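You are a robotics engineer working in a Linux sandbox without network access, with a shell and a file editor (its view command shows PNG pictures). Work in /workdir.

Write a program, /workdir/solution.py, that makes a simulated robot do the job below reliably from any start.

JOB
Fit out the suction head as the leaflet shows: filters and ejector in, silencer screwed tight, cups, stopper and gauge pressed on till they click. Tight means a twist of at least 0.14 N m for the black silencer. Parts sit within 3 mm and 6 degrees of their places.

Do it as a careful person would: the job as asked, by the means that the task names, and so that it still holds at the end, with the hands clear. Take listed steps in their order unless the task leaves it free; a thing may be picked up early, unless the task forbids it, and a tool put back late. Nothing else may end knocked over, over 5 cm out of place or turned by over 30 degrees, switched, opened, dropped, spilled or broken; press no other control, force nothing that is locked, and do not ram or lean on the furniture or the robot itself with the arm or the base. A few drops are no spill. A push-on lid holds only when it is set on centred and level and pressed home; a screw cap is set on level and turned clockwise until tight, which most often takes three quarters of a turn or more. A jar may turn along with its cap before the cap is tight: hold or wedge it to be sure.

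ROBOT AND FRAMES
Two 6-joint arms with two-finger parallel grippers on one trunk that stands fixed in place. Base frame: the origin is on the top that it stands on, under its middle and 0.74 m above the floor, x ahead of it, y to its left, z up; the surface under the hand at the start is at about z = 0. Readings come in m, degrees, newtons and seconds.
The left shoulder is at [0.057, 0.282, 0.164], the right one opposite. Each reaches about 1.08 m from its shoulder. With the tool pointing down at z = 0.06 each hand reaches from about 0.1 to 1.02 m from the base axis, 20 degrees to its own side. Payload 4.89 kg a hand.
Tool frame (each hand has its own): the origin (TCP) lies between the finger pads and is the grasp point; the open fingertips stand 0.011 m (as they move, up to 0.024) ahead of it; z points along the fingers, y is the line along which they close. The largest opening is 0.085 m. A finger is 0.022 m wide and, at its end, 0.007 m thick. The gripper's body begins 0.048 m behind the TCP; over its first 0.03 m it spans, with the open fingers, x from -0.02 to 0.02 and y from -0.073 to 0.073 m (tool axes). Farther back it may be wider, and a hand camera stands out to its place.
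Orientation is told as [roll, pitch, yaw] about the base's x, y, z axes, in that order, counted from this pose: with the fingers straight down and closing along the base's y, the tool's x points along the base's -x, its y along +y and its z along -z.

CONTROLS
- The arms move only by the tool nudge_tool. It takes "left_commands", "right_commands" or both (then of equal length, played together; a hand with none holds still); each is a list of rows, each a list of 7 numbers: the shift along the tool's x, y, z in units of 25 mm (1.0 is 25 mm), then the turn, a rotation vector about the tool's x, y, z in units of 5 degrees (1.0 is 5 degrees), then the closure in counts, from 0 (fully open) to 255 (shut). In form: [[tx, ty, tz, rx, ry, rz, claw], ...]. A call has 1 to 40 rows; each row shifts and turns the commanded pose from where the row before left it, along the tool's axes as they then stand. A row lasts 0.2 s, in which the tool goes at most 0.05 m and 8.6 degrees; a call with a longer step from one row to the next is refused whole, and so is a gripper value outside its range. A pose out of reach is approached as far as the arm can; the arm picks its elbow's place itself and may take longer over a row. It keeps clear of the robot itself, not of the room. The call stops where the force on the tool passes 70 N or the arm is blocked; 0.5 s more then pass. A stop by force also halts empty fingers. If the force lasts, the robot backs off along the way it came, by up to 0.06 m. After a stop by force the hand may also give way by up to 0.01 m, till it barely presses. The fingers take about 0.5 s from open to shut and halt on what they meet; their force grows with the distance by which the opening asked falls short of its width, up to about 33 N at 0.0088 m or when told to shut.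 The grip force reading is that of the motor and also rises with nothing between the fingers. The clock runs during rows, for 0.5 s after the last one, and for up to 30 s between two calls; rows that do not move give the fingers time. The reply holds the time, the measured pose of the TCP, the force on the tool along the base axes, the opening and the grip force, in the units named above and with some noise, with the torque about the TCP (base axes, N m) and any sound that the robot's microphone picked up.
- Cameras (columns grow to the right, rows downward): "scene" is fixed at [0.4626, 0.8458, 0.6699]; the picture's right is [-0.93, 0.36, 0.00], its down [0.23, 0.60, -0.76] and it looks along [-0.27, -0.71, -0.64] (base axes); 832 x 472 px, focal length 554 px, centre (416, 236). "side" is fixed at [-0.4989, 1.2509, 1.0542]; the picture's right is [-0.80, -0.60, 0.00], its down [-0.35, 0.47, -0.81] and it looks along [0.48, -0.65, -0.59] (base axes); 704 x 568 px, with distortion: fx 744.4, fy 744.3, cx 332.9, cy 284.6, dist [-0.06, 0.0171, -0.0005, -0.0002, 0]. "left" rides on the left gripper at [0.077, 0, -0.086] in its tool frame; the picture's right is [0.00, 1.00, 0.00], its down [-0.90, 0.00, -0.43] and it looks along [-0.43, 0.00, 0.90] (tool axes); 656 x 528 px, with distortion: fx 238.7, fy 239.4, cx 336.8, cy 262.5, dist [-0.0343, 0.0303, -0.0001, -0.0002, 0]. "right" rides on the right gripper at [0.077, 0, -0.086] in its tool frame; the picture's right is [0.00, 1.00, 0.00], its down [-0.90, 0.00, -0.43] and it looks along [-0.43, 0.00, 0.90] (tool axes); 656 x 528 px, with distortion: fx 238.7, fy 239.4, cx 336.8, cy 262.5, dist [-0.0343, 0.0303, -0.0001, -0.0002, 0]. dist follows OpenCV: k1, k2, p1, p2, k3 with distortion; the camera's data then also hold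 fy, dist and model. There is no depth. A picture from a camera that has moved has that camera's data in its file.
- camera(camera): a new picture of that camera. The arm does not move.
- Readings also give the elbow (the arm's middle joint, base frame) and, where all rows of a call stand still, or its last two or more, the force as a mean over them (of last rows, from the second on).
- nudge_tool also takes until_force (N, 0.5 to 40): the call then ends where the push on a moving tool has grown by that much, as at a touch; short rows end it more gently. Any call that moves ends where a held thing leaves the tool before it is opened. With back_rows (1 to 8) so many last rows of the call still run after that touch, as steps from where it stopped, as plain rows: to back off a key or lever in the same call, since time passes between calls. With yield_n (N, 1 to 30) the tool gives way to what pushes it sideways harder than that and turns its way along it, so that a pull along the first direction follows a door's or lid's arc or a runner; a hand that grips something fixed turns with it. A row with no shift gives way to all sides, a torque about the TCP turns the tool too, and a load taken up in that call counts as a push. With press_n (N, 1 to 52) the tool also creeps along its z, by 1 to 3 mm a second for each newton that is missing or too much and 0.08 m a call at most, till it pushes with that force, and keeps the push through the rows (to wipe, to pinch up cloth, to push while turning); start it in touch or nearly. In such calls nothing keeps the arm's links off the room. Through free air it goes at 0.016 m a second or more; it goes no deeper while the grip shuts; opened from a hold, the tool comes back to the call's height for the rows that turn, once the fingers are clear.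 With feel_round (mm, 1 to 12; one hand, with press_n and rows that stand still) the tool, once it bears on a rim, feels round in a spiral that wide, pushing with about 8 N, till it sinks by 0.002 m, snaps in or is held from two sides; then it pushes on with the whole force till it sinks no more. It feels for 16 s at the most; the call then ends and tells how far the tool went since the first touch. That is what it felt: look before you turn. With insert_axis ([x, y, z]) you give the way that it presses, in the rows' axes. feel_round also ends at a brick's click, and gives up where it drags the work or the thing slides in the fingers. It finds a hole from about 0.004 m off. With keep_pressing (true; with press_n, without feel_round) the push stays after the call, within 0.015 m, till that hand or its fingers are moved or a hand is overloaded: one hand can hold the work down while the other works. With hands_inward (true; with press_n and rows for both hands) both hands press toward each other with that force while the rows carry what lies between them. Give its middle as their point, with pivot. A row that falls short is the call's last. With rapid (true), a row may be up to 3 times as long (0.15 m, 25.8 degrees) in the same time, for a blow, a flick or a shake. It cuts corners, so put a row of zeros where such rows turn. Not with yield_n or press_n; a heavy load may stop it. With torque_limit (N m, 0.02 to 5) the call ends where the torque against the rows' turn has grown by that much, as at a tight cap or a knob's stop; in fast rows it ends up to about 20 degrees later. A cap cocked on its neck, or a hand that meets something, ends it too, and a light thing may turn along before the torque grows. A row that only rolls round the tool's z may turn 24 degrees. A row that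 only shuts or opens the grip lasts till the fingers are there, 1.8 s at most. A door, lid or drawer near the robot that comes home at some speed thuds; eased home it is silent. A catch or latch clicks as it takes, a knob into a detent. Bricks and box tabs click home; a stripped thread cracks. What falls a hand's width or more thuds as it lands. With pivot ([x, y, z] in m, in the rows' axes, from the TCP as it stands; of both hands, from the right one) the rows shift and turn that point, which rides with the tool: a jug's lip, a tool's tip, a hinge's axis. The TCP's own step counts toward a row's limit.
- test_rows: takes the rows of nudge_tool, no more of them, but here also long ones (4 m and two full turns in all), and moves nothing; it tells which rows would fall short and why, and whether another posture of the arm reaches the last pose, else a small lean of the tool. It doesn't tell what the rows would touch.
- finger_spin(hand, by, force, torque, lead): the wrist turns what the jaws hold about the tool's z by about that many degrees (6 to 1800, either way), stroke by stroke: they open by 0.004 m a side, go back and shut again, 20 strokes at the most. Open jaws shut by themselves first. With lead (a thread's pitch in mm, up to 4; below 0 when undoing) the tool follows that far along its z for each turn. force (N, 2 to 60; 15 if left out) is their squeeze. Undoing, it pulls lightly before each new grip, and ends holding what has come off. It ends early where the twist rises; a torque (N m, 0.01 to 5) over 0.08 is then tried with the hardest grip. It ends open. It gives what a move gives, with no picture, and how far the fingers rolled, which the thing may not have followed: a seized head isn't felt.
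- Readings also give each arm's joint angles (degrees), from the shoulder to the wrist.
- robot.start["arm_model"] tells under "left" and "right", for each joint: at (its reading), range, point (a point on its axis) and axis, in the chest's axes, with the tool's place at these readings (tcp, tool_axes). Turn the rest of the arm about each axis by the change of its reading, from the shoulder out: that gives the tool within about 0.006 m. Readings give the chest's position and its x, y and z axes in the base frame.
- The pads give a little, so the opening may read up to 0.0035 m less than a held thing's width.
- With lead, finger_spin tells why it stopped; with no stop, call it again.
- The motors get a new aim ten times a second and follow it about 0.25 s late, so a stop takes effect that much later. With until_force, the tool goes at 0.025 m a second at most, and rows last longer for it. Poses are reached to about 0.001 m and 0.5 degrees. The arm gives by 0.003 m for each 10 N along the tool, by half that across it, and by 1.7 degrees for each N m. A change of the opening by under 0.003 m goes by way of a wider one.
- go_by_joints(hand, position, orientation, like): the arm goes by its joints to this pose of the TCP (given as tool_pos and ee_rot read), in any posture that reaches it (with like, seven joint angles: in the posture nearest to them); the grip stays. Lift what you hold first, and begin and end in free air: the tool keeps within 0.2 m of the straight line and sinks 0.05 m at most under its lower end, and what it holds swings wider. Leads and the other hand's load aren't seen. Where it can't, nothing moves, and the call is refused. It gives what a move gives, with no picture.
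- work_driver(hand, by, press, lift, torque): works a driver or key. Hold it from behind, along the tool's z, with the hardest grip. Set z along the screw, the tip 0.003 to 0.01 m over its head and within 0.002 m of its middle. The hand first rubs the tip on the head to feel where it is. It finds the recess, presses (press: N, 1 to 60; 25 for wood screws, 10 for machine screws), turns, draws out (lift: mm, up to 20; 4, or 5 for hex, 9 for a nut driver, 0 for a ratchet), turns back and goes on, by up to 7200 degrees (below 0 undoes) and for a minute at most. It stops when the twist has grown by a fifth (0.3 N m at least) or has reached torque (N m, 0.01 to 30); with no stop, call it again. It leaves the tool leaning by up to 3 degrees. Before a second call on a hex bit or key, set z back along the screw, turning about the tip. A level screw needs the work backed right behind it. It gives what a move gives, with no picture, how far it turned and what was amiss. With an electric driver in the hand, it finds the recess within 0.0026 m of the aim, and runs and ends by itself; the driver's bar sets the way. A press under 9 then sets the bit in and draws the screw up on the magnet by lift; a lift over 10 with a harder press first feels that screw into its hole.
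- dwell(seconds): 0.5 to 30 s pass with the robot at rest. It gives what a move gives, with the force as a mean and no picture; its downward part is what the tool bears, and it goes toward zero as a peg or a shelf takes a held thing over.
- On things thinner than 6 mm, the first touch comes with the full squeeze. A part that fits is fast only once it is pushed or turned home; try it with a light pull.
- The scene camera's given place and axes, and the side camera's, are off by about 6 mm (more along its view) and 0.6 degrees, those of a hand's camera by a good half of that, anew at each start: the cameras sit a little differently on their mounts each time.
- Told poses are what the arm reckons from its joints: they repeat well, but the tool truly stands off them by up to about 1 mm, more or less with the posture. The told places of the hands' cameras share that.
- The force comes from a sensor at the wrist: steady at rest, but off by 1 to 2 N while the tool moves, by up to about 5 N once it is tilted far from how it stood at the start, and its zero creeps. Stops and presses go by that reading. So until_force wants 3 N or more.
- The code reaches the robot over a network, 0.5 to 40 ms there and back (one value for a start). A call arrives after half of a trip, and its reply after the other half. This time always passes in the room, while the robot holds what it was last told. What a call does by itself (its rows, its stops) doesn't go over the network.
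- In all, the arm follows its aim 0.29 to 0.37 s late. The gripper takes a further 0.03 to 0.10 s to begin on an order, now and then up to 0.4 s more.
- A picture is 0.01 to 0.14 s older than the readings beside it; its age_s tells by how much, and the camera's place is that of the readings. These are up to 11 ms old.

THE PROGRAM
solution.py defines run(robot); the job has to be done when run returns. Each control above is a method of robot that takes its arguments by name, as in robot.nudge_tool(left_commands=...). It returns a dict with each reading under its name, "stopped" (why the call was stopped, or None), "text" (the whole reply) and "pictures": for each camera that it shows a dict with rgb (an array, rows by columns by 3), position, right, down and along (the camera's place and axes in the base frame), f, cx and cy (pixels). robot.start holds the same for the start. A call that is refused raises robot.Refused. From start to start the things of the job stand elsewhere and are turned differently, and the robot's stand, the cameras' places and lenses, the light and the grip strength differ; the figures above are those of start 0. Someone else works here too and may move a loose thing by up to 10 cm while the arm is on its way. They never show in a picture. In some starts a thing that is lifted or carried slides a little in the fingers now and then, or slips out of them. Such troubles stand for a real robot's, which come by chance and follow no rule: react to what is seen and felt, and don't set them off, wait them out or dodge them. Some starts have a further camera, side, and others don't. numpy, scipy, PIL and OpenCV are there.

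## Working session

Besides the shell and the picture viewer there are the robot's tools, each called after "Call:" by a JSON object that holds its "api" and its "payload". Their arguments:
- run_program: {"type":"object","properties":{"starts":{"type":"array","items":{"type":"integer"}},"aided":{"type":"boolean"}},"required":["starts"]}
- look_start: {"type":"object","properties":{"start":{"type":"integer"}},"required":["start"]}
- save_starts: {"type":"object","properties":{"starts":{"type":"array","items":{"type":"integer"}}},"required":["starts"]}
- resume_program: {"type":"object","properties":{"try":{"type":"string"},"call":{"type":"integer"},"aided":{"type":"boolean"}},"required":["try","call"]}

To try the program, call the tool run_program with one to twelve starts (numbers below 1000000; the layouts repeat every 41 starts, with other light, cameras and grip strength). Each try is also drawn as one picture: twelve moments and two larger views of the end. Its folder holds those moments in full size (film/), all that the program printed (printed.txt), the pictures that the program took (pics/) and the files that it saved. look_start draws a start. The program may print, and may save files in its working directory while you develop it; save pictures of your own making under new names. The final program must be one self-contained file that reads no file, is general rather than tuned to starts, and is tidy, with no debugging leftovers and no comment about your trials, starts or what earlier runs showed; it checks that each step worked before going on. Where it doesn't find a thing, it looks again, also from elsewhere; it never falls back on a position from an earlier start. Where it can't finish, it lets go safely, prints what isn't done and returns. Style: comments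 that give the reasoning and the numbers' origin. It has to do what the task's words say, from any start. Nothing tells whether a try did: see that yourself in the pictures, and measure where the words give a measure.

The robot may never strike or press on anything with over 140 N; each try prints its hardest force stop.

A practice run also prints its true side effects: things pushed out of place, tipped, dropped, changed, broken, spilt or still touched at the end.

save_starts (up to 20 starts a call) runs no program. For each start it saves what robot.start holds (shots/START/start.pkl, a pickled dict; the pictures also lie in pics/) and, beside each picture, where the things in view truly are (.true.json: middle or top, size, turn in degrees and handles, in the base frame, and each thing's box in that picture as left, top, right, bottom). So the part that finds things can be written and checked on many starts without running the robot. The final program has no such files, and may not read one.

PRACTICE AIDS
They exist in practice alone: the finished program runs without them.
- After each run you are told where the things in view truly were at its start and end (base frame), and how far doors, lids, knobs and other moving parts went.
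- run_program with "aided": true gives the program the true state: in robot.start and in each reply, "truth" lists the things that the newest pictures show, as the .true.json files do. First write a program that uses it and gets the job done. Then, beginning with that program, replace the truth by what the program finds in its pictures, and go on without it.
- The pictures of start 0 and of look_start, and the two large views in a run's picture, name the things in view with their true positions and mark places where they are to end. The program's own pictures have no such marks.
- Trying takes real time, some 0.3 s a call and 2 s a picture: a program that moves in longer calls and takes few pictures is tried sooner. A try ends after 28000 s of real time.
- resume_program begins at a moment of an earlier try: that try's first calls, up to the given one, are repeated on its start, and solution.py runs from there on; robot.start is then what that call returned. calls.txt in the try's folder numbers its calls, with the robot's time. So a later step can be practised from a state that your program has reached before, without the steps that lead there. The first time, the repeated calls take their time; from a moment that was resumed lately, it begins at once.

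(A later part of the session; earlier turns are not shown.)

```bash
cd /workdir; wc -l src/*.py; cat src/a_model.py
```

```text
  371 src/a_model.py
  514 src/b_vision.py
  226 src/c_arm.py
  130 src/d_plan.py
  154 src/e_bench.py
  439 src/f_job.py
 1834 total
"""Fit out the suction head: filters, cups, ejector, silencer, stopper and gauge.

The hand cameras survey the bench and are calibrated on the head's bores. Every part is a
solid of revolution, so its pose follows from its outline in two close pictures. A planner
picks arm and grip so that both the pick and the fitting are reachable and clear; a part
that cannot be fitted from the way it lies is set down another way first. Each fitting is
checked by feel and by sight before the next begins.

Lengths are in metres and angles in degrees. Tables of sizes are in millimetres.
"""
import functools
import itertools
from collections import namedtuple

import cv2
import numpy as np
from scipy.ndimage import grey_opening, map_coordinates, maximum_filter
from scipy.optimize import least_squares
from scipy.spatial.transform import Rotation

MM = 0.001
X, Y, UP = np.eye(3)


# ------------------------------------------------------------------ geometry

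def unit(v):
    return v / np.maximum(np.linalg.norm(v, axis=-1, keepdims=True), 1e-12)


def turn(axis, degrees):
    return Rotation.from_rotvec(axis * np.radians(degrees)).as_matrix()


def angle(a, b):
    return np.degrees(np.arccos(np.clip(a @ b, -1, 1)))


def heading(degrees):
    return np.array([np.cos(np.radians(degrees)), np.sin(np.radians(degrees)), 0])


def tilted(way, degrees):
    """The direction so far from the vertical, leaning that way."""
    return UP * np.cos(np.radians(degrees)) + heading(np.degrees(np.arctan2(way[1], way[0]))) * np.sin(np.radians(degrees))


def across(axis):
    """A direction square to axis: the one nearest to y, unless axis itself is near y."""
    hint = Y if abs(axis[1]) < 0.8 else X
    return unit(hint - axis * (hint @ axis))


def grid(*axes):
    return np.stack(np.meshgrid(*axes, indexing="ij"), -1).reshape(-1, len(axes))


def ring(radius, count, height=0.0):
    return np.array([radius * heading(360 * i / count) + height * UP for i in range(count)])


class Pose(namedtuple("Pose", "p R")):
    """A position and the axes that go with it, as the columns of R."""

    def to_world(self, points):
        return self.p + np.asarray(points) @ self.R.T

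    def to_local(self, points):
        return (np.asarray(points) - self.p) @ self.R

    def moved(self, shift):
        return Pose(self.p + shift, self.R)


def on_bench(x, y, yaw):
    return Pose(np.array([x, y, 0.0]), turn(UP, yaw))


class Solid:
    """An obstacle: a box, or a cylinder about its own z, given by its half sizes."""

    def __init__(self, pose, half, is_round=False):
        self.pose, self.half, self.is_round = pose, np.asarray(half, float), is_round
        self.corner = self.half[[0, 0, 1]] if is_round else self.half
        self.extent = np.abs(pose.R) @ self.corner      # its half sizes along the base's axes

    def distance(self, points):
        q = np.abs(self.pose.to_local(points))
        if self.is_round:
            q = np.stack([np.hypot(q[..., 0], q[..., 1]), q[..., 2]], -1)
        q = q - self.half
        return np.linalg.norm(np.maximum(q, 0), axis=-1) + np.minimum(q.max(-1), 0)

    def meets(self, eye, rays, margin):
        """Which of the lines of sight pass through it, or within the margin."""
        half = self.corner + margin
        start, way = self.pose.to_local(eye), rays @ self.pose.R + 1e-12
        first, second = (-half - start) / way, (half - start) / way
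        enters, leaves = np.minimum(first, second).max(1), np.maximum(first, second).min(1)
        hit = (enters < leaves) & (leaves > 0)
        if self.is_round:
            nearest = np.clip(-way[:, :2] @ start[:2] / (way[:, :2] ** 2).sum(1), enters, leaves)
            hit &= np.linalg.norm(start[:2] + nearest[:, None] * way[:, :2], axis=1) < half[0]
        return hit


def clearance(solids, points, limit):
    """Each point's distance from the bench and the nearest solid, counted up to the limit."""
    flat = points.reshape(-1, 3)
    low, high = flat.min(0) - limit, flat.max(0) + limit
    least = np.minimum(points[..., 2], limit)
    for solid in solids:
        if (np.abs(solid.pose.p - (low + high) / 2) < solid.extent + (high - low) / 2).all():
            least = np.minimum(least, solid.distance(points))
    return least


def box(frame, low, high):
    low, high = np.array(low) * MM, np.array(high) * MM
    return Solid(Pose(frame.to_world((low + high) / 2), frame.R), (high - low) / 2)


def rod(start, end, radius):
    axis = unit(end - start)
    side = across(axis)
    pose = Pose((start + end) / 2, np.column_stack([np.cross(side, axis), side, axis]))
    return Solid(pose, [radius, np.linalg.norm(end - start) / 2], True)


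# --------------------------------------------------------------------- parts

class Silhouette:
    """By how much a line of sight misses a solid of revolution (below 0: it hits).

    That depends only on the line's angle to the axis and on its offset from the solid's
    middle, along and across the axis, so it is tabulated once. The solid comes in pieces:
    a profile, and the least and greatest angle from its top at which that piece shows.
    """
    CELL, HALF, STEP, UNIT = 0.35 * MM, 100, 3, 0.005 * MM

    def __init__(self, pieces, middle):
        around = ring(1, 48)
        layers = []
        for degrees in range(0, 181, self.STEP):
            sin, cos = np.sin(np.radians(degrees)), np.cos(np.radians(degrees))
            # Drawn twice as fine as the table, with four more bits for the corners.
            mask = np.zeros((4 * self.HALF + 1,) * 2, np.uint8)
            for profile, least, most in pieces:
                rims = [np.column_stack([r * around[:, 1], (h - middle) * sin + r * around[:, 0] * cos])
                        for h, r in np.array(profile) * MM]
                for pair in zip(rims, rims[1:] or rims) if least <= degrees <= most else ():
                    corners = np.round((np.vstack(pair) / self.CELL + self.HALF) * 32)
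                    cv2.fillConvexPoly(mask, cv2.convexHull(corners.astype(np.int32)), 1, shift=4)
            signed = (cv2.distanceTransform(1 - mask, cv2.DIST_L2, cv2.DIST_MASK_PRECISE)
                      - cv2.distanceTransform(mask, cv2.DIST_L2, cv2.DIST_MASK_PRECISE) + mask)
            layers.append(np.minimum(signed[::2, 2 * self.HALF::2] * self.CELL / 2, 0.1) / self.UNIT)
        self.table = np.array(layers, np.int16)

    def miss(self, centres, axes, eyes, rays):
        """One row for each pose (centres, axes), one column for each line (eyes, rays)."""
        offset = eyes - centres[:, None]
        offset = offset - (offset * rays).sum(-1, keepdims=True) * rays
        cos = np.clip(-axes @ rays.T, -0.999999, 0.999999)
        along = np.einsum("pnk,pk->pn", offset, axes) / np.sqrt(1 - cos ** 2)
        aside = np.sqrt(np.maximum((offset ** 2).sum(-1) - along ** 2, 0))
        index = [np.degrees(np.arccos(cos)) / self.STEP,
                 along / self.CELL + self.HALF, aside / self.CELL]
        return map_coordinates(self.table, index, float, order=1, mode="nearest") * self.UNIT


class Kind:
    """A kind of part.

    profile: (height, radius) from the end that meets the head to the top.
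    grip:    the heights between which the pads may hold it.
    seat:    the height of its foot over the bench once it is home.
    rim:     how far it goes into or over its port, from the port's rim to its seat.
    fixing:  "drop" (it lies in its bore), "click" or "screw".
    marks:   pieces with an outline of their own, by colour, as Silhouette takes them.
    """

    def __init__(self, name, colour, profile, grip, seat, rim, fixing, **marks):
        self.name, self.colour, self.fixing = name, colour, fixing
        self.profile = np.array(profile) * MM
        self.length = self.profile[-1, 0]
        self.grip, self.seat, self.rim = np.array(grip) * MM, seat * MM, rim * MM
        self.width = 2 * max(r for h, r in self.profile if h >= self.grip[0])
        self.radius = np.hypot(*(self.profile - [self.length / 2, 0]).T).max()
        self.pieces = {colour: [(profile, 0, 180)], **marks}
        # It can rest on either end, and on each long side of its outline's hull.
        hull = cv2.convexHull(np.float32([(0, 0), *profile, (profile[-1][0], 0)]), returnPoints=False)
        sides = np.diff(self.profile[np.sort(hull.ravel())[1:-1] - 1], axis=0)
        self.rests = [0, 180] + [np.degrees(np.arctan2(h, r)) for h, r in sides if h > 8 * MM]

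    @functools.lru_cache(None)
    def faces(self, seated):
        """The outlines that the part shows, by colour. A stem is hidden once it is in."""
        cut = self.rim / MM if seated and self.profile[0, 1] < 6 * MM else 0
        if seated and not cut:
            return self.faces(False)
        faces = {}
        for colour, pieces in self.pieces.items():
            shown = [([(max(h, cut), r if h >= cut else np.interp(cut, *np.transpose(profile))) for h, r in profile],
                      *angles) for profile, *angles in pieces if profile[-1][0] > cut]
            if shown:
                faces[colour] = Silhouette(shown, self.length / 2)
        return faces


# Sizes as measured on the parts in side view; seats and rims as felt while pressing them home.
FILTER = Kind("filter", "white", [(0, 3), (1.5, 4), (13.4, 4), (13.5, 6.1), (23.7, 6.1), (24.5, 5.3)],
              (13.5, 24), 39, 13.5, "drop", lit=[([(24.1, 5.7)], 0, 75), ([(0.5, 3.5)], 105, 180)])
SMALL_CUP = Kind("small cup", "orange", [(0, 10.8), (0.7, 11.3), (12, 11.3), (15, 12), (18.5, 11.3),
                                         (22, 12), (26, 11.3), (32.3, 13.4), (33, 13.4)],
                 (14, 33), 41, 11.5, "click")
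LARGE_CUP = Kind("large cup", "blue", [(0, 10.8), (0.7, 11.3), (12, 11.3), (15, 15.7), (18.5, 12.7),
                                       (22, 15.7), (26, 12.7), (32.3, 17.4), (33, 17.4)],
                 (14, 33), 41, 11.5, "click")
EJECTOR = Kind("ejector", "green", [(0, 3.8), (2, 5.3), (20.5, 5.3), (21.2, 4.8), (22.8, 4.8),
                                    (23.5, 5.3), (35.2, 5.3), (36, 4.7)], (18, 35), 36, 18, "drop")
SILENCER = Kind("silencer", "black", [(0, 13), (1.2, 14.3), (13, 14.3), (13.5, 13.5), (36, 13.5),
                                      (38, 11.8)], (8, 36), 41, 13, "screw")
STOPPER = Kind("stopper", "red", [(0, 2.8), (1.5, 3.8), (11.9, 3.8), (12, 7.8), (25.2, 7.8), (26, 7)],
               (12, 25), 38, 12, "click")
DRUM, STEM = [(16, 18.3), (17.7, 19.9), (32, 19.9), (33, 19.2)], [(0, 2.8), (1.5, 3.8), (12, 3.8)]
GAUGE = Kind("gauge", "black", STEM + [(12, 6.8), (16, 6.8)] + DRUM, (18, 32), 38.5, 12, "click",
             black=[(DRUM, 0, 180)], lit=[([(33, 18)], 0, 87)], brass=[(STEM, 75, 180)])
KINDS = (FILTER, SMALL_CUP, LARGE_CUP, EJECTOR, SILENCER, STOPPER, GAUGE)

RIM = ring(1, 12)


class Part(namedtuple("Part", "kind centre axis fit", defaults=[0.0])):
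    """A part's middle and the way its top points, on the bench or in a tool's frame.

    fit tells how well that matched the pictures, from 0 to 1.
    """

    def at(self, height):
        return self.centre + (height - self.kind.length / 2) * self.axis

    def moved(self, shift):
        return self._replace(centre=self.centre + shift)

    def rims(self):
        """Points on its edges, with the lowest of each among them."""
        side = unit(np.cross(self.axis, UP)) if abs(self.axis[2]) < 0.9999 else across(self.axis)
        around = RIM @ [side, np.cross(self.axis, side), self.axis]
        return np.vstack([self.at(h) + r * around for h, r in self.kind.profile])

    def to_world(self, pose):
        return Part(self.kind, pose.to_world(self.centre), pose.R @ self.axis)

    def to_local(self, pose):
        return Part(self.kind, pose.to_local(self.centre), self.axis @ pose.R)

    def solids(self):
        """Two cylinders: its lower end, and the rest from where it widens."""
        h, r = self.kind.profile.T
        split = max(h[r > 0.85 * r.max()].min() - 2 * MM, 2 * MM)
        return [rod(self.at(0), self.at(split), r[h <= max(split, 2 * MM)].max()),
                rod(self.at(split), self.at(self.kind.length), r.max())]

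    def contains(self, point):
        return (np.linalg.norm(point - self.centre) < self.kind.radius + 2 * MM
                and any(solid.distance(point) < 2 * MM for solid in self.solids()))


def resting(kind, place, axis=UP):
    """The part with its middle over that place and its lowest point at that height."""
    part = Part(kind, place, axis)
    return part.moved((place[2] - part.rims()[:, 2].min()) * UP)


# ----------------------------------------------------------------- the bench

# The head's ports from its middle, as measured: x, y, height at which the dark of the bore
# begins (1 mm under the rim), radius of the bore, outer radius.
PORTS = np.array([(0.1, -113.9, 49.2, 4.4, 9.8), (-27.9, -58.1, 49, 4.4, 9.8), (26.1, -58.1, 52.7, 6.3, 10.3)]
                 + [(x, y, 51.7, 4.6, 8.2) for y in (0, 59, 117.9) for x in (-28, 28)]) * MM
END_PORT, PLAIN_PORT, BRASS_PORT = 0, 1, 2
TRAY_TOP, PLATE_TOP = 6 * MM, 35 * MM

# The leaflet's steps in their order: each kind, and the ports that take it.
STEPS = ((FILTER, (3, 4, 5, 6, 7, 8)), (SMALL_CUP, (5, 6)), (LARGE_CUP, (3, 4, 7, 8)),
         (EJECTOR, (BRASS_PORT,)), (SILENCER, (BRASS_PORT,)),
         (STOPPER, (PLAIN_PORT,)), (GAUGE, (END_PORT,)))
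COUNTS = {kind: len(ports) for kind, ports in STEPS}

# The two trays as measured: half sizes, then x, y, radius and top of each socket or peg.
SOCKET_TRAY = ((80.5, 102.5), [(x, y, 10, 21) for x in (0, -47) for y in (85, 40, -4.5, -66.5)]
               + [(55, 40, 10, 21), (55, -50, 6.5, 15)])
PEG_TRAY = ((62, 89.5), [(x, y, 6.5, 15) for x in (-34, 34) for y in (-62, 0, 62)])
BIN_HALF, BIN_TOP = np.array([118, 72]), 128
LEAFLET_HALF, LEAFLET_TOP = 210, np.array([193, 0, 265])    # its top edge from its foot

# The robot's own fixed parts as measured: the mast's foot, bar and pole, and the arms' feet.
BASE = Pose(np.zeros(3), np.eye(3))
TRUNK = [rod(0 * UP, 0.075 * UP, 0.05), box(BASE, (-130, -25, 0), (70, 25, 110)),
         rod(np.array([-0.01, 0, 0.1]), np.array([-0.17, 0, 0.9]), 0.02)]
TRUNK += [rod(np.array([0.06, y, 0]), np.array([0.06, y, 0.1]), 0.078) for y in (-0.42, 0.42)]


def head_solids(head):
    solids = [box(head, (-48, -138, 0), (48, 145, PLATE_TOP / MM))]
    solids += [box(head, (-74, y - 15, 0), (74, y + 15, 19)) for y in (-96, 104)]     # clamps
    return solids + [rod(head.to_world([x, y, PLATE_TOP]), head.to_world([x, y, z + MM]), r)
                     for x, y, z, _, r in PORTS]


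def wall_solids(head):
    """The head is clamped to the bench, so the walls stand at fixed distances from it."""
    frame = on_bench(*head.p[:2], 0)
    return [box(frame, (450, -900, 0), (550, 900, 1500)), box(frame, (-900, -920, 0), (550, -820, 1500))]


def tray_solids(pose, tray):
    (x, y), pegs = tray
    return [box(pose, (-x, -y, -10), (x, y, TRAY_TOP / MM))] + [
        rod(pose.to_world([x, y, 0]), pose.to_world([x, y, top]), r) for x, y, r, top in np.array(pegs) * MM]


def leaflet_solids(pose):
    """A block whose front is the sheet, deep enough to take in the stand behind it."""
    lean = Pose(pose.p, pose.R @ turn(Y, angle(unit(LEAFLET_TOP), UP)))
    return [box(lean, (-2, -LEAFLET_HALF - 4, 0), (250, LEAFLET_HALF + 4, np.linalg.norm(LEAFLET_TOP) + 4))]


# --------------------------------------------------------------- the gripper

LENS = np.array([0.077, 0, -0.086])


def tip_reach(gap):
    """How far the fingertips stand ahead of the TCP: they swing on 57.5 mm links."""
    return np.sqrt(57.5 ** 2 - (gap / MM / 2 - 5.7) ** 2) * MM - 33 * MM


def finger_boxes(gap):
    """Low and high corners (tool frame, as measured) of pads, their backs and the links."""
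    half, tip = gap / MM / 2, tip_reach(gap) / MM
    one = [((-11, half, tip - 8), (11, half + 7.5, tip)),
           ((-11, half, tip - 38), (11, half + 13, tip - 7)),
           ((-14, half, tip - 47), (14, half + 16, tip - 38)),
           ((-20, half, tip - 75), (20, half + 32, tip - 47))]
    return one + [((a[0], -b[1], a[2]), (b[0], -a[1], b[2])) for a, b in one]


# The palm, the links' roots, the camera with its stem, and the box opposite it.
PALM_BOXES = [((-27, -38, -100), (20, 38, -44)), ((-14, -72, -95), (14, 72, -62)),
              ((65, -15, -119), (102, 15, -83)), ((35, -7, -126), (70, 7, -100)),
              ((-56, -18, -123), (-30, 18, -83))]


def edge_points(boxes, spacing):
    """Points along the boxes' edges. All obstacles are too thick to pass between those."""
    points = []
    for low, high in boxes:
        counts = np.ceil(np.subtract(high, low) / spacing).astype(int) + 1
        lattice = grid(*map(np.linspace, low, high, counts))
        points.append(lattice[((lattice == low) | (lattice == high)).sum(1) >= 2])
    return np.vstack(points) * MM


@functools.lru_cache(64)
def finger_points(gap):
    boxes = finger_boxes(gap)
    return np.vstack([edge_points(boxes[0::4] + boxes[1::4], 6), edge_points(boxes[2::4] + boxes[3::4], 14)])


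PALM = edge_points(PALM_BOXES, 20)
```

```bash
cd /workdir; cat src/b_vision.py
```

```text
# -------------------------------------------------------------------- seeing

# Hue and least strength of each paint against the bench's grey, in the plane of
# log(red / green) and log(blue / green), as measured: direction, leeway, strength.
PAINTS = {"blue": (150, 22, 0.4), "orange": (-47, 16, 0.45), "red": (-5, 18, 0.45),
          "green": (-143, 25, 0.35), "brass": (-76, 13, 0.4), "navy": (105, 20, 0.3)}


def ramp(value, low, high):
    return np.clip((value - low) / (high - low), 0, 1)


def blur(image, sigma):
    return cv2.GaussianBlur(image, (0, 0), sigma)


def sample(image, pixels):
    """Interpolate between the pixels. Masks are kept in bytes to save memory, and read from 0 to 1."""
    values = map_coordinates(image, [pixels[..., 1], pixels[..., 0]], np.float32, order=1, mode="nearest")
    return values / 255 if image.dtype == np.uint8 else values


class Camera:
    """What is learnt about one hand camera: how it sits on its mount, and its colour cast."""

    def __init__(self):
        self.offset = np.zeros(6)       # shift and rotation vector, in its own axes
        self.casts = []


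class View:
    """One picture, with the camera's place and the fingers masked."""

    def __init__(self, picture, camera, tool, gap, arms, screens=()):
        self.camera, self.tool, self.gap, self.arms = camera, tool, gap, arms
        self.rgb = picture["rgb"]
        self.told = Pose(np.array(picture["position"]), Rotation.from_matrix(
            np.column_stack([picture["right"], picture["down"], picture["along"]])).as_matrix())
        self.focal = np.array([picture["f"], picture.get("fy", picture["f"])])
        self.middle = np.array([picture["cx"], picture["cy"]])
        self.dist = np.array(picture.get("dist", np.zeros(5)), float)
        log = self.logs()
        upper = log[:len(log) // 2:2, ::2].reshape(-1, 3)      # mostly bench, no fingers
        camera.casts.append(np.median(upper - upper[:, 1:2], axis=0))
        self.light = log[..., 1] - np.float32(np.percentile(upper[:, 1], 65))      # 0 on the lit bench
        self.aim(screens)

    def logs(self):
        return np.log(blur(self.rgb.astype(np.float32), 0.8) + 4)

    def aim(self, screens=()):
        """Take on the camera's calibration, and mask the gripper and these solids."""
        self.pose = self.placed(self.camera.offset)
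        self.cache = {}
        rows, columns = self.rgb.shape[:2]
        rays = self.rays(grid(np.arange(1.5, rows, 4), np.arange(1.5, columns, 4))[:, ::-1])
        hidden = rays[:, 2] > -0.3          # too flat to show the bench
        for solid in [*screens, *self.arms]:
            hidden |= solid.meets(self.pose.p, rays, 4 * MM)
        hidden = cv2.resize(hidden.reshape(len(range(2, rows, 4)), -1).astype(np.uint8), (columns, rows))
        hidden[:3] = hidden[:, :3] = hidden[:, -3:] = 1
        for low, high in finger_boxes(self.gap):
            corners = self.tool.to_world(grid(*zip(low, high)) * MM)
            cv2.fillConvexPoly(hidden, cv2.convexHull(self.project(corners).astype(np.int32)), 1)
        hidden[int(self.project(self.tool.to_world(-0.03 * UP))[1]):] = 1
        self.open = 255 * (1 - cv2.dilate(hidden, np.ones((3, 3))))

    def placed(self, offset):
        return Pose(self.told.to_world(offset[:3]), self.told.R @ Rotation.from_rotvec(offset[3:]).as_matrix())

    def project(self, points, pose=None):
        q = (pose or self.pose).to_local(points)
        depth = np.maximum(q[..., 2], 1e-4)
        x, y = np.clip(q[..., 0] / depth, -2, 2), np.clip(q[..., 1] / depth, -2, 2)
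        k1, k2, p1, p2, k3 = self.dist
        r = x * x + y * y
        return self.middle + self.focal * np.stack([x * k + 2 * p1 * x * y + p2 * (r + 2 * x * x),
                                                    y * k + 2 * p2 * x * y + p1 * (r + 2 * y * y)], -1)

    def rays(self, pixels):
        if not len(pixels):
            return np.zeros((0, 3))
        flat = ((pixels - self.middle) / self.focal).reshape(-1, 1, 2)
        flat = cv2.undistortPoints(flat, np.eye(3), self.dist).reshape(-1, 2)
        return unit(np.column_stack([flat, np.ones(len(flat))]) @ self.pose.R.T)

    def grain(self, point):
        """The size of a pixel at that point, were it in the middle of the picture."""
        return np.linalg.norm(point - self.pose.p, axis=-1) / self.focal[0]

    def sees(self, points):
        return sample(self.open, self.project(points))

    def paint(self, colour):
        """For each pixel, how much it looks like that colour."""
        if colour == "lit":
            return self.paint("white")
        if colour not in self.cache:
            log = self.logs() - np.median(self.camera.casts, axis=0).astype(np.float32)
            red, blue = log[..., 0] - log[..., 1], log[..., 2] - log[..., 1]
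            light, strength = self.light, np.hypot(red, blue)
            plain = 1 - ramp(strength, 0.25, 0.35)
            if colour == "white":       # filters, dial and paper are 0.18 warmer; sunlit bench 0.09
                halo = cv2.dilate(ramp(strength, 0.3, 0.4) * (red > blue), np.ones((5, 5)))
                value = ramp(red - blue, 0.02, 0.16) * ramp(light, -1.1, -0.8) * (1 - halo)
            elif colour == "black":     # the silencer is 1.1 darker than the bench, a tray 0.6
                value = ramp(-light, 0.55, 1.1) * plain
            elif colour == "grey":      # the trays are also 0.1 colder
                value = ramp(blue - red - 0.15 * light, 0.08, 0.16) * plain
            else:
                hue, leeway, least = PAINTS[colour]
                off = np.abs((np.degrees(np.arctan2(blue, red)) - hue + 180) % 360 - 180)
                value = ramp(-off, -leeway - 5, -leeway + 5) * ramp(strength, least - 0.2, least + 0.1)
            self.cache[colour] = (255 * value).astype(np.uint8)
        return self.cache[colour]

    def edges(self):
        """Every colour edge to a part of a pixel, and its normal."""
        if "edges" not in self.cache:
            red, green, blue = np.moveaxis(np.sqrt(self.rgb.astype(np.float32) + 4), 2, 0)
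            # Colour is grainier than brightness, so it is smoothed more.
            layers = [blur((red + green + blue) / 3, 0.6), blur(red - blue, 1.1),
                      blur(green - (red + blue) / 2, 1.1)]
            gy, gx = np.gradient(np.array(layers), axis=(1, 2))
            xx, xy, yy = (gx * gx).sum(0), (gx * gy).sum(0), (gy * gy).sum(0)
            strength = np.sqrt((xx + yy) / 2 + np.hypot((xx - yy) / 2, xy))
            rows, columns = np.nonzero((strength > 0.07) & (self.open > 0))
            way = 0.5 * np.arctan2(2 * xy, xx - yy)[rows, columns]
            pixels, normals = np.column_stack([columns, rows]), np.column_stack([np.cos(way), np.sin(way)])
            before, here, after = (sample(strength, pixels + k * normals) for k in (-1, 0, 1))
            peak = (here > before) & (here >= after)
            shift = (before - after)[peak] / (before - 2 * here + after)[peak] / 2
            self.cache["edges"] = np.float32(pixels[peak] + shift[:, None] * normals[peak]), normals[peak]
        return self.cache["edges"]

    def outline(self, colour):
        """Lines of sight along the borders of that colour, and a pixel further out."""
        if ("outline", colour) not in self.cache:
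            pixels, normals = self.edges()
            pixels, normals = np.vstack([pixels, pixels]), np.vstack([normals, -normals])
            inside, outside = (sample(self.paint(colour), pixels + k * normals) for k in (-2, 2))
            step = sample(self.light, pixels + 2 * normals) - sample(self.light, pixels - 2 * normals)
            if colour == "black":       # against a tray in shadow only the step in brightness tells
                border = (inside > 0.15) & (step > 0.15)
            elif colour == "lit":
                border = (inside > 0.35) & (step < -0.05)
            elif colour == "white":     # a shaded side keeps little of its colour
                border = (inside > 0.2) & (outside < 0.5 * inside)
            else:
                border = (inside > 0.35) & (outside < inside - 0.25)
            pixels, normals = pixels[border], normals[border]
            self.cache["outline", colour] = np.float32([self.rays(pixels), self.rays(pixels + normals)])
        return self.cache["outline", colour]


def vote(views, colour, points):
    """How far the views agree that there is this colour at each point; near views count more."""
    total, weights = 0, 0
    for view in views:
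        pixels = view.project(points)
        weight = sample(view.open, pixels) * (MM / view.grain(points)) ** 2
        total, weights = total + weight * sample(view.paint(colour), pixels), weights + weight
    return total / (weights + 0.05)


# ------------------------------------------------------------- fixed things

def locate(score, guess, spans, fine=1):
    """The (x, y, yaw) near guess that score likes best: a grid, then finer ones round its best."""
    best, spans, steps = np.array(guess, float), np.array(spans, float), np.array([0.012, 0.012, 6]) / fine
    while steps[0] > 0.5 * MM:
        trials = best + grid(*[np.arange(-(s // d), s // d + 1) * d for s, d in zip(spans, steps)])
        yaw = np.radians(trials[:, 2:])

        def lay(points):
            x, y, z = np.asarray(points).T
            return np.stack([trials[:, :1] + x * np.cos(yaw) - y * np.sin(yaw),
                             trials[:, 1:2] + x * np.sin(yaw) + y * np.cos(yaw), z + 0 * yaw], -1)

        scores = score(lay)
        best, spans, steps = trials[scores.argmax()], steps * 1.01, steps / 2
    return on_bench(*best), scores.max()


def border(half, height, count=7):
    """Points round a rectangle."""
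    along = np.linspace(-0.9, 0.9, count)
    points = np.vstack([grid([-1, 1], along), grid(along, [-1, 1])]) * half
    return np.column_stack([points, np.full(len(points), height)]) * MM


class Chart:
    """The vote for one colour over the whole bench at one height, for quick look-up."""
    CELL = 2 * MM
    XS, YS = np.arange(0, 0.76, CELL), np.arange(-0.8, 0.8, CELL)

    def __init__(self, views, colour, height):
        self.points = grid(self.XS, self.YS, [height])
        self.image = vote(views, colour, self.points).reshape(len(self.XS), -1)

    def __call__(self, points):
        return sample(self.image, (points[..., 1::-1] - [self.YS[0], self.XS[0]]) / self.CELL)

    def densest(self, radius):
        return self.points[blur(self.image, radius / self.CELL).argmax()]

    def clear(self, solid, margin=0.0):
        self.image[solid.distance(self.points).reshape(self.image.shape) < margin] = 0


def find_head(views):
    """By its brass port and the pattern of dark bores round it; None if it is not in sight."""
    brass, best = Chart(views, "brass", 0.047), (None, 0.2)
    rims = (PORTS[:, None, :3] + ring(0.009, 6)).reshape(-1, 3)
    for _ in range(3):
        spot = brass.densest(0.006)
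        brass.clear(rod(spot - UP, spot + UP, 0.03))
        # View by view, as the cameras are not calibrated yet and disagree by a bore's width.
        for view in (view for view in views if view.sees(spot[None])[0] > 0.5):
            def contrast(lay):
                bore, rim = (sample(view.light, view.project(lay(at))) for at in (PORTS[:, :3], rims))
                darker = np.median(rim.reshape(len(rim), -1, 6), axis=2) - bore
                return (darker.clip(0, 0.5) * view.sees(lay(PORTS[:, :3]))).mean(1)

            found = locate(contrast, [*(spot - PORTS[BRASS_PORT, :3])[:2], 0], [0.013, 0.013, 15], fine=4)
            best = max(best, found, key=lambda pair: pair[1])
    return best[0]


def find_leaflet(views, head):
    """Paper just inside the sheet's foot and sides, and none just outside."""
    def rim(inset):
        top = LEAFLET_TOP * np.array([[0.04], [0.1], [0.16], [0.22], [0.3], [0.4]])
        front = (inset * unit(LEAFLET_TOP) if inset > 0 else inset * X) + np.outer(np.linspace(-190, 190, 12), Y)
        return np.vstack([front] + [top + side * (LEAFLET_HALF - inset) * Y for side in (-1, 1)]) * MM

    inside, outside = np.vstack([rim(3), rim(12)]), np.vstack([rim(-3), rim(-12)])
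    pose, score = locate(lambda lay: vote(views, "white", lay(inside)).mean(1)
                         - vote(views, "white", lay(outside)).mean(1), [head.p[0] + 0.24, head.p[1], 0], [0.06, 0.22, 13])
    return leaflet_solids(pose) if score > 0.1 else []


def find_bin(views):
    """Dark blue just inside its foot and the rims of its sides, and none just outside."""
    def rim(inset):
        sides = grid(np.linspace(-0.6, 0.6, 5) * BIN_HALF[0], [-1, 1], [BIN_TOP - 6]) * [1, BIN_HALF[1] - inset, 1]
        return np.vstack([border(BIN_HALF - inset, 3, 5), sides * MM])

    spot = Chart(views, "navy", 0.03).densest(0.04)
    views = [view for view in views if view.sees(spot + ring(0.07, 6)).any()]
    inside, outside = rim(7), rim(-5)
    pose, score = locate(lambda lay: vote(views, "navy", lay(inside)).mean(1)
                         - vote(views, "navy", lay(outside)).mean(1), [*spot[:2], 0], [0.08, 0.06, 48])
    return [box(pose, (*-BIN_HALF, 0), (*BIN_HALF, BIN_TOP))] if score > 0.1 else []


def find_trays(views, head):
    """Each tray's grey rectangle; the sockets' dark bores tell which way round that one lies."""
    grey, bores = Chart(views, "grey", TRAY_TOP), Chart(views, "black", 0.02)
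    grey.clear(head_solids(head)[0], 2 * MM)
    solids = []
    for tray in (SOCKET_TRAY, PEG_TRAY):
        half, pegs = np.array(tray[0]), np.array(tray[1])[:, :3] * MM
        inside = np.vstack([border(half - inset, 0) for inset in (3, 12, 35)])
        outside = np.vstack([border(half + outset, 0) for outset in (3, 12)])
        pose, score = locate(lambda lay: grey(lay(inside)).mean(1) - grey(lay(outside)).mean(1),
                             [*grey.densest(0.05)[:2], 0], [0.08, 0.1, 90])
        if score > 0.3:
            pose = max(pose, Pose(pose.p, pose.R @ turn(UP, 180)), key=lambda p: bores(p.to_world(pegs)).sum())
            solids += tray_solids(pose, tray)
            grey.clear(solids[-1 - len(pegs)], 0.01)
    return solids


def bore_pixel(view, centre, radius, search):
    """Where a bore's middle shows in the picture, from the edge of its dark disc; or None."""
    light, around = blur(view.rgb[..., :2].mean(2, np.float32), 0.5) + 4, ring(1, 24)

    def at(points):
        return sample(light, view.project(points))

    span = np.arange(-search, search + 1e-6, 0.5 * MM)
    trials = (centre + grid(span, span, [0]))[:, None]
    contrast = np.log(at(trials + around * (radius + 1.2 * MM)) / at(trials + around * (radius - 1.2 * MM)))
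    contrast = contrast.clip(-1, 0.5).mean(1)
    centre, radii = trials[contrast.argmax(), 0], radius + np.arange(-1.5, 1.51, 0.1) * MM
    if contrast.max() < 0.25 or view.sees(centre + around * 2 * radius).min() < 1:
        return None
    circle, step = np.column_stack([around[:, :2], np.ones(24)]), 0.4 * MM * around[:, None]
    for _ in range(2):
        spokes = centre + around[:, None] * radii[:, None]
        found, weight = radii[(at(spokes + step) - at(spokes - step)).argmax(1)], np.ones(24)
        for _ in range(5):
            fit = np.linalg.lstsq(circle * weight[:, None], found * weight, rcond=None)[0]
            weight = 1 / np.hypot(1, (found - circle @ fit) / (0.25 * MM))
        centre = centre + [fit[0], fit[1], 0]
    return view.project(centre)


def calibrate(camera, views, head):
    """Fit the camera's mount and the head's place together to the bores, seen from all round.

    Returns the head as this arm reckons places, or None if the fit is poor.
    """
    spread = np.array([3 * MM] * 3 + [np.radians(0.35)] * 3)     # the mount's stated error
    x = np.r_[head.p[:2], np.degrees(np.arctan2(head.R[1, 0], head.R[0, 0])), camera.offset]
    for search in (12 * MM, 2 * MM):
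        seen = [(view, port[:3], bore_pixel(view, on_bench(*x[:3]).to_world(port[:3]), port[3], search))
                for view in views for port in PORTS]
        seen = [item for item in seen if item[2] is not None]
        if len(seen) < 12:
            return None

        def errors(x):
            head = on_bench(*x[:3])
            pixels = [view.project(head.to_world(port), view.placed(x[3:])) - pixel for view, port, pixel in seen]
            return np.r_[np.ravel(pixels) / 0.25, x[3:] / spread]

        x = least_squares(errors, x, loss="soft_l1", x_scale=np.r_[MM, MM, 0.3, spread]).x
        camera.offset = x[3:]
        for view in views:
            view.aim()
    return on_bench(*x[:3]) if np.median(np.abs(errors(x))) < 2.5 else None


# --------------------------------------------------------------- loose parts

class Outlines:
    """The borders of one kind's colours near a spot, in several views, to fit its pose to."""

    def __init__(self, kind, views, spot, leeway, seated=False):
        self.kind, self.views, self.spot, self.faces = kind, views, spot, kind.faces(seated)
        self.lines, sources = [], []
        for colour, face in self.faces.items():
            rows = []
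            for number, view in enumerate(views):
                rays, beyond = view.outline(colour)
                near = np.linalg.norm(np.cross(rays, spot - view.pose.p), axis=1) < kind.radius + leeway
                eye = np.tile([*view.pose.p, view.grain(spot)], (near.sum(), 1))
                rows.append(np.column_stack([eye, rays[near], beyond[near]]))
                sources += [number] * near.sum()
            self.lines.append((face, np.vstack(rows)))
        self.grain = np.concatenate([lines[:, 3] for _, lines in self.lines])
        self.source = np.eye(len(views))[sources]       # which view each line comes from

    def misses(self, centres, axes, beyond=False):
        """In pixels, one row for each pose."""
        return np.hstack([face.miss(centres, axes, lines[:, :3], lines[:, 7:] if beyond else lines[:, 4:7])
                          for face, lines in self.lines]) / self.grain

    def weights(self, centres, axes, scale):
        """A border counts where it lies near the part's own and faces the same way."""
        misses = self.misses(centres, axes)
        outward = self.misses(centres, axes, True) - misses > 0.15
        return misses, outward / (1 + (misses / scale) ** 2) ** 2

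    def fit(self, starts, shift, tilt, scales, frame=BASE):
        """Refine each start by robust Gauss-Newton steps, and return the parts and their scores.

        shift and tilt are how far the truth may lie from a start: along the frame's axes,
        and in degrees about the frame's y and the axis square to it. With no tilt given, a
        part only turns about the vertical. There is a step for each of the scales, which
        tell in mm how far off a border may lie and still count.
        """
        centres, axes = np.array([p.centre for p in starts]), np.array([p.axis for p in starts])
        lever, nudge = 15 * MM, 0.25 * MM
        prior = 0.5 / np.r_[np.ones(3) * shift, np.radians(np.ones(2) * (tilt or 60)) * lever] ** 2
        gone = np.zeros((len(starts), 5))
        for scale in scales:
            sides = np.array([across(axis) for axis in axes @ frame.R]) @ frame.R.T
            tips = np.stack([np.cross(sides, axes), sides] if tilt else [np.cross(UP, axes), 0 * axes], 1) / lever
            misses, weights = self.weights(centres, axes, np.maximum(scale * MM / self.grain, 0.8))
            slopes = [self.misses(centres + nudge * way, axes) for way in frame.R.T]
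            slopes += [self.misses(centres, unit(axes + nudge * tips[:, k])) for k in (0, 1)]
            slopes = (np.stack(slopes, -1) - misses[..., None]) / nudge
            weighted = np.swapaxes(slopes * weights[..., None], 1, 2)
            normal = weighted @ slopes + np.diag(prior + 0.5 / MM ** 2)
            step = -np.linalg.solve(normal, weighted @ misses[..., None] + (prior * gone)[..., None])[..., 0]
            gone += step
            centres = centres + step[:, :3] @ frame.R.T
            axes = unit(axes + step[:, 3:4] * tips[:, 0] + step[:, 4:] * tips[:, 1])
        # The roots favour a pose that suits all views over one that suits only one of them.
        weights = self.weights(centres, axes, np.maximum(scale * MM / self.grain, 1))[1]
        scores = np.sqrt(weights @ self.source).sum(1) ** 2
        return [Part(self.kind, *pose) for pose in zip(centres, axes)], scores

    def rated(self, part):
        """The part with its fit: the share of its border found, times that of its colour.

        That is taken over the two best views, as it may be hidden in others.
        """
        centre, axis = part.centre[None], part.axis[None]
        found = self.weights(centre, axis, 1.5)[1] @ self.source
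        fits = []
        for view, border_found in zip(self.views, found[0]):
            grain = view.grain(part.centre)
            span = np.arange(-1.5 * self.kind.radius // grain, 1.5 * self.kind.radius / grain + 1)
            pixels = view.project(part.centre) + grid(span, span)
            pixels = pixels[sample(view.open, pixels) > 0.5]
            rays, length, filled, area = view.rays(pixels), 0, 0, 0
            inner = np.zeros(len(rays), bool)
            for colour, face in reversed(self.faces.items()):
                if colour == "black" and len(self.faces) > 1 and not inner.any():
                    border_found *= 0.5     # with dial and stem hidden, it could be any black thing
                misses = face.miss(centre, axis, view.pose.p[None], rays)[0] / grain
                mine = (misses < -0.7) & ~inner
                length += (np.abs(misses) < 0.5).sum()
                filled, area = filled + sample(view.paint(colour), pixels[mine]).sum(), area + mine.sum()
                inner |= misses < 1
            fits.append(min(border_found / max(length, 12), 1) * filled / max(area, 1))
        return part._replace(fit=np.mean(np.sqrt(sorted(fits)[-2:])) ** 2)


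COARSE, FINE = np.geomspace(4, 1, 7), np.geomspace(1.5, 0.4, 8)
HUNCH = 0.05        # the fit given to a spot of colour that is worth a closer look


def contact(part, supports):
    """How far the part is from what bears it, and whether it leans on something raised."""
    rims = part.rims().reshape(-1, len(RIM), 3)
    skin = np.linspace(rims[:-1], rims[1:], 4).reshape(-1, 3)
    gaps = clearance(supports, skin, 0.01)
    return gaps.min(), np.ptp(skin[gaps < max(gaps.min(), 0) + 2.5 * MM, 2]) > 4.5 * MM


def groove(part, views):
    """How much the shading along an ejector breaks where its groove should be."""
    heights, total = np.arange(18.5, 25.6, 0.5) * MM, 0
    for view in views:
        facing = unit(np.cross(part.axis, np.cross(view.pose.p - part.centre, part.axis)))
        lines = np.array([[part.at(h) + part.kind.width / 2 * turn(part.axis, aside) @ facing for h in heights]
                          for aside in range(-45, 46, 15)])
        shade = sample(view.logs().mean(2), view.project(lines)).mean(0)
        total += view.sees(lines).min() * np.std(shade - np.linspace(shade[0], shade[-1], len(shade)))
    return total


def identify(kind, views, spot, supports, sure=1.0):
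    """The pose of a part of this kind near the spot.

    Most parts stand, so that is tried first, and taken at once if it fits better than sure.
    """
    outlines = Outlines(kind, views, spot, 10 * MM)
    if len(outlines.grain) < 10:
        return resting(kind, spot * [1, 1, 0])
    levels = [z for z in (0, TRAY_TOP, PLATE_TOP)
              if z == 0 or any(solid.distance(np.r_[spot[:2], z - MM]) < kind.radius for solid in supports)]

    def borne(parts):
        """Nothing floats or is sunk into what bears it, beyond the cameras' error."""
        return 1 - 0.5 * ramp(np.abs([contact(part, supports)[0] for part in parts]), 2.5 * MM, 5.5 * MM)

    def on_flat(centres, axes, scales):
        """Fit parts that keep their tilt, each from each level."""
        starts = [resting(kind, np.r_[centre[:2], z], axis) for centre, axis in zip(centres, axes) for z in levels]
        parts, scores = outlines.fit(starts, np.array([20, 20, 0.7]) * MM, None, scales)
        return parts, scores * borne(parts)

    def leaders(parts, scores):
        """The borders that a pose explains are one half of the evidence, its fit the other."""
        return [(scores[i] * part.fit, part) for i in np.argsort(-scores)[:3] for part in [outlines.rated(parts[i])]]

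    entries = leaders(*on_flat([spot], [UP], np.r_[COARSE, FINE]))
    if entries[0][1].fit < sure:
        axes = [UP, -UP] + [tilted(heading(h), tilt) for tilt in (45, 90) for h in range(0, 360, 30)]
        level = levels[-1] if spot[2] > PLATE_TOP else 0
        free, scores = outlines.fit([resting(kind, np.r_[spot[:2], level], axis) for axis in axes], 20 * MM, 60, COARSE)
        free = [free[i] for i in np.argsort(-scores * borne(free))[:4]]
        # The two ends of a part look much alike, so each pose is also tried end for end.
        free, scores = outlines.fit(free + [part._replace(axis=-part.axis) for part in free], 20 * MM, 60, FINE)
        # A free pose takes up more of the errors, so it has to fit clearly better than one that
        # rests on a flat surface: the more so if there is nothing for it to lean on.
        entries += leaders(free, scores * borne(free) * [0.85 if contact(part, supports)[1] else 0.5 for part in free])
        near = [(spot, -UP)] + [(part.centre, tilted(part.axis, tilt)) for part in free for tilt in kind.rests
                                if abs(angle(part.axis, UP) - tilt) < 30]
        flat, scores = on_flat(*zip(*near), np.r_[COARSE[2:], FINE])
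        entries += leaders(flat, scores * [1 if part.axis[2] > 0.99 else 0.92 for part in flat])
    part = max(entries, key=lambda entry: entry[0])[1]
    if kind is EJECTOR:     # its outline is the same both ways; if in doubt, it is not upside down
        part = max(part, part._replace(axis=-part.axis), key=lambda part: groove(part, views) * 1.5 ** part.axis[2])
    gap, leaning = contact(part, supports)
    return part if leaning or abs(gap) > 3 * MM else part.moved(-gap * UP)


def find_parts(views, kinds, supports, low, high, known, sure):
    """The parts of these kinds between two corners of the bench, the best fitting first."""
    xs, ys = np.arange(low[0], high[0], 2 * MM), np.arange(low[1], high[1], 2 * MM)
    points = grid(np.array([7, 14, 22, 30, 42, 54]) * MM, xs, ys)[:, [1, 2, 0]].reshape(6, len(xs), -1, 3)
    found = []
    for colour in ("blue", "orange", "green", "red", "black", "lit"):
        alike = [kind for kind in kinds if colour in kind.pieces]
        if not alike:
            continue
        # A part's middle shows in its colour from all sides, and so does only that point.
        width = min(kind.width for kind in alike)
        scores = np.array([blur(vote(views, colour, layer), width / 8 / MM) for layer in points])
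        scores -= grey_opening(scores, (1, 23, 23))        # light and shade are wider than any part
        peaks = (scores == maximum_filter(scores, (11, 7, 7))) & (scores > 0.2)
        peaks[peaks] = clearance(supports, points[peaks].reshape(-1, 3), 0.01) > 0 if peaks.any() else []
        tries = 3 + sum(COUNTS[kind] for kind in alike)
        for spot in points[peaks][np.argsort(-scores[peaks])]:
            if tries and not any(part.contains(spot) for part in known + [p for p in found if p.fit > 0.5]):
                near = sorted(views, key=lambda view: view.grain(spot) + 1 - view.sees(spot[None])[0])[:4]
                found += [identify(kind, near, spot, supports, sure) for kind in alike]
                tries -= 1
    parts = []
    for part in sorted(found, key=lambda part: -part.fit):
        rivals = [other for other in parts if other.kind is part.kind or other.fit > part.fit + 0.3]
        if not any(other.contains(part.centre) for other in known + rivals):
            parts.append(part._replace(fit=max(part.fit, HUNCH)))
    return parts
```

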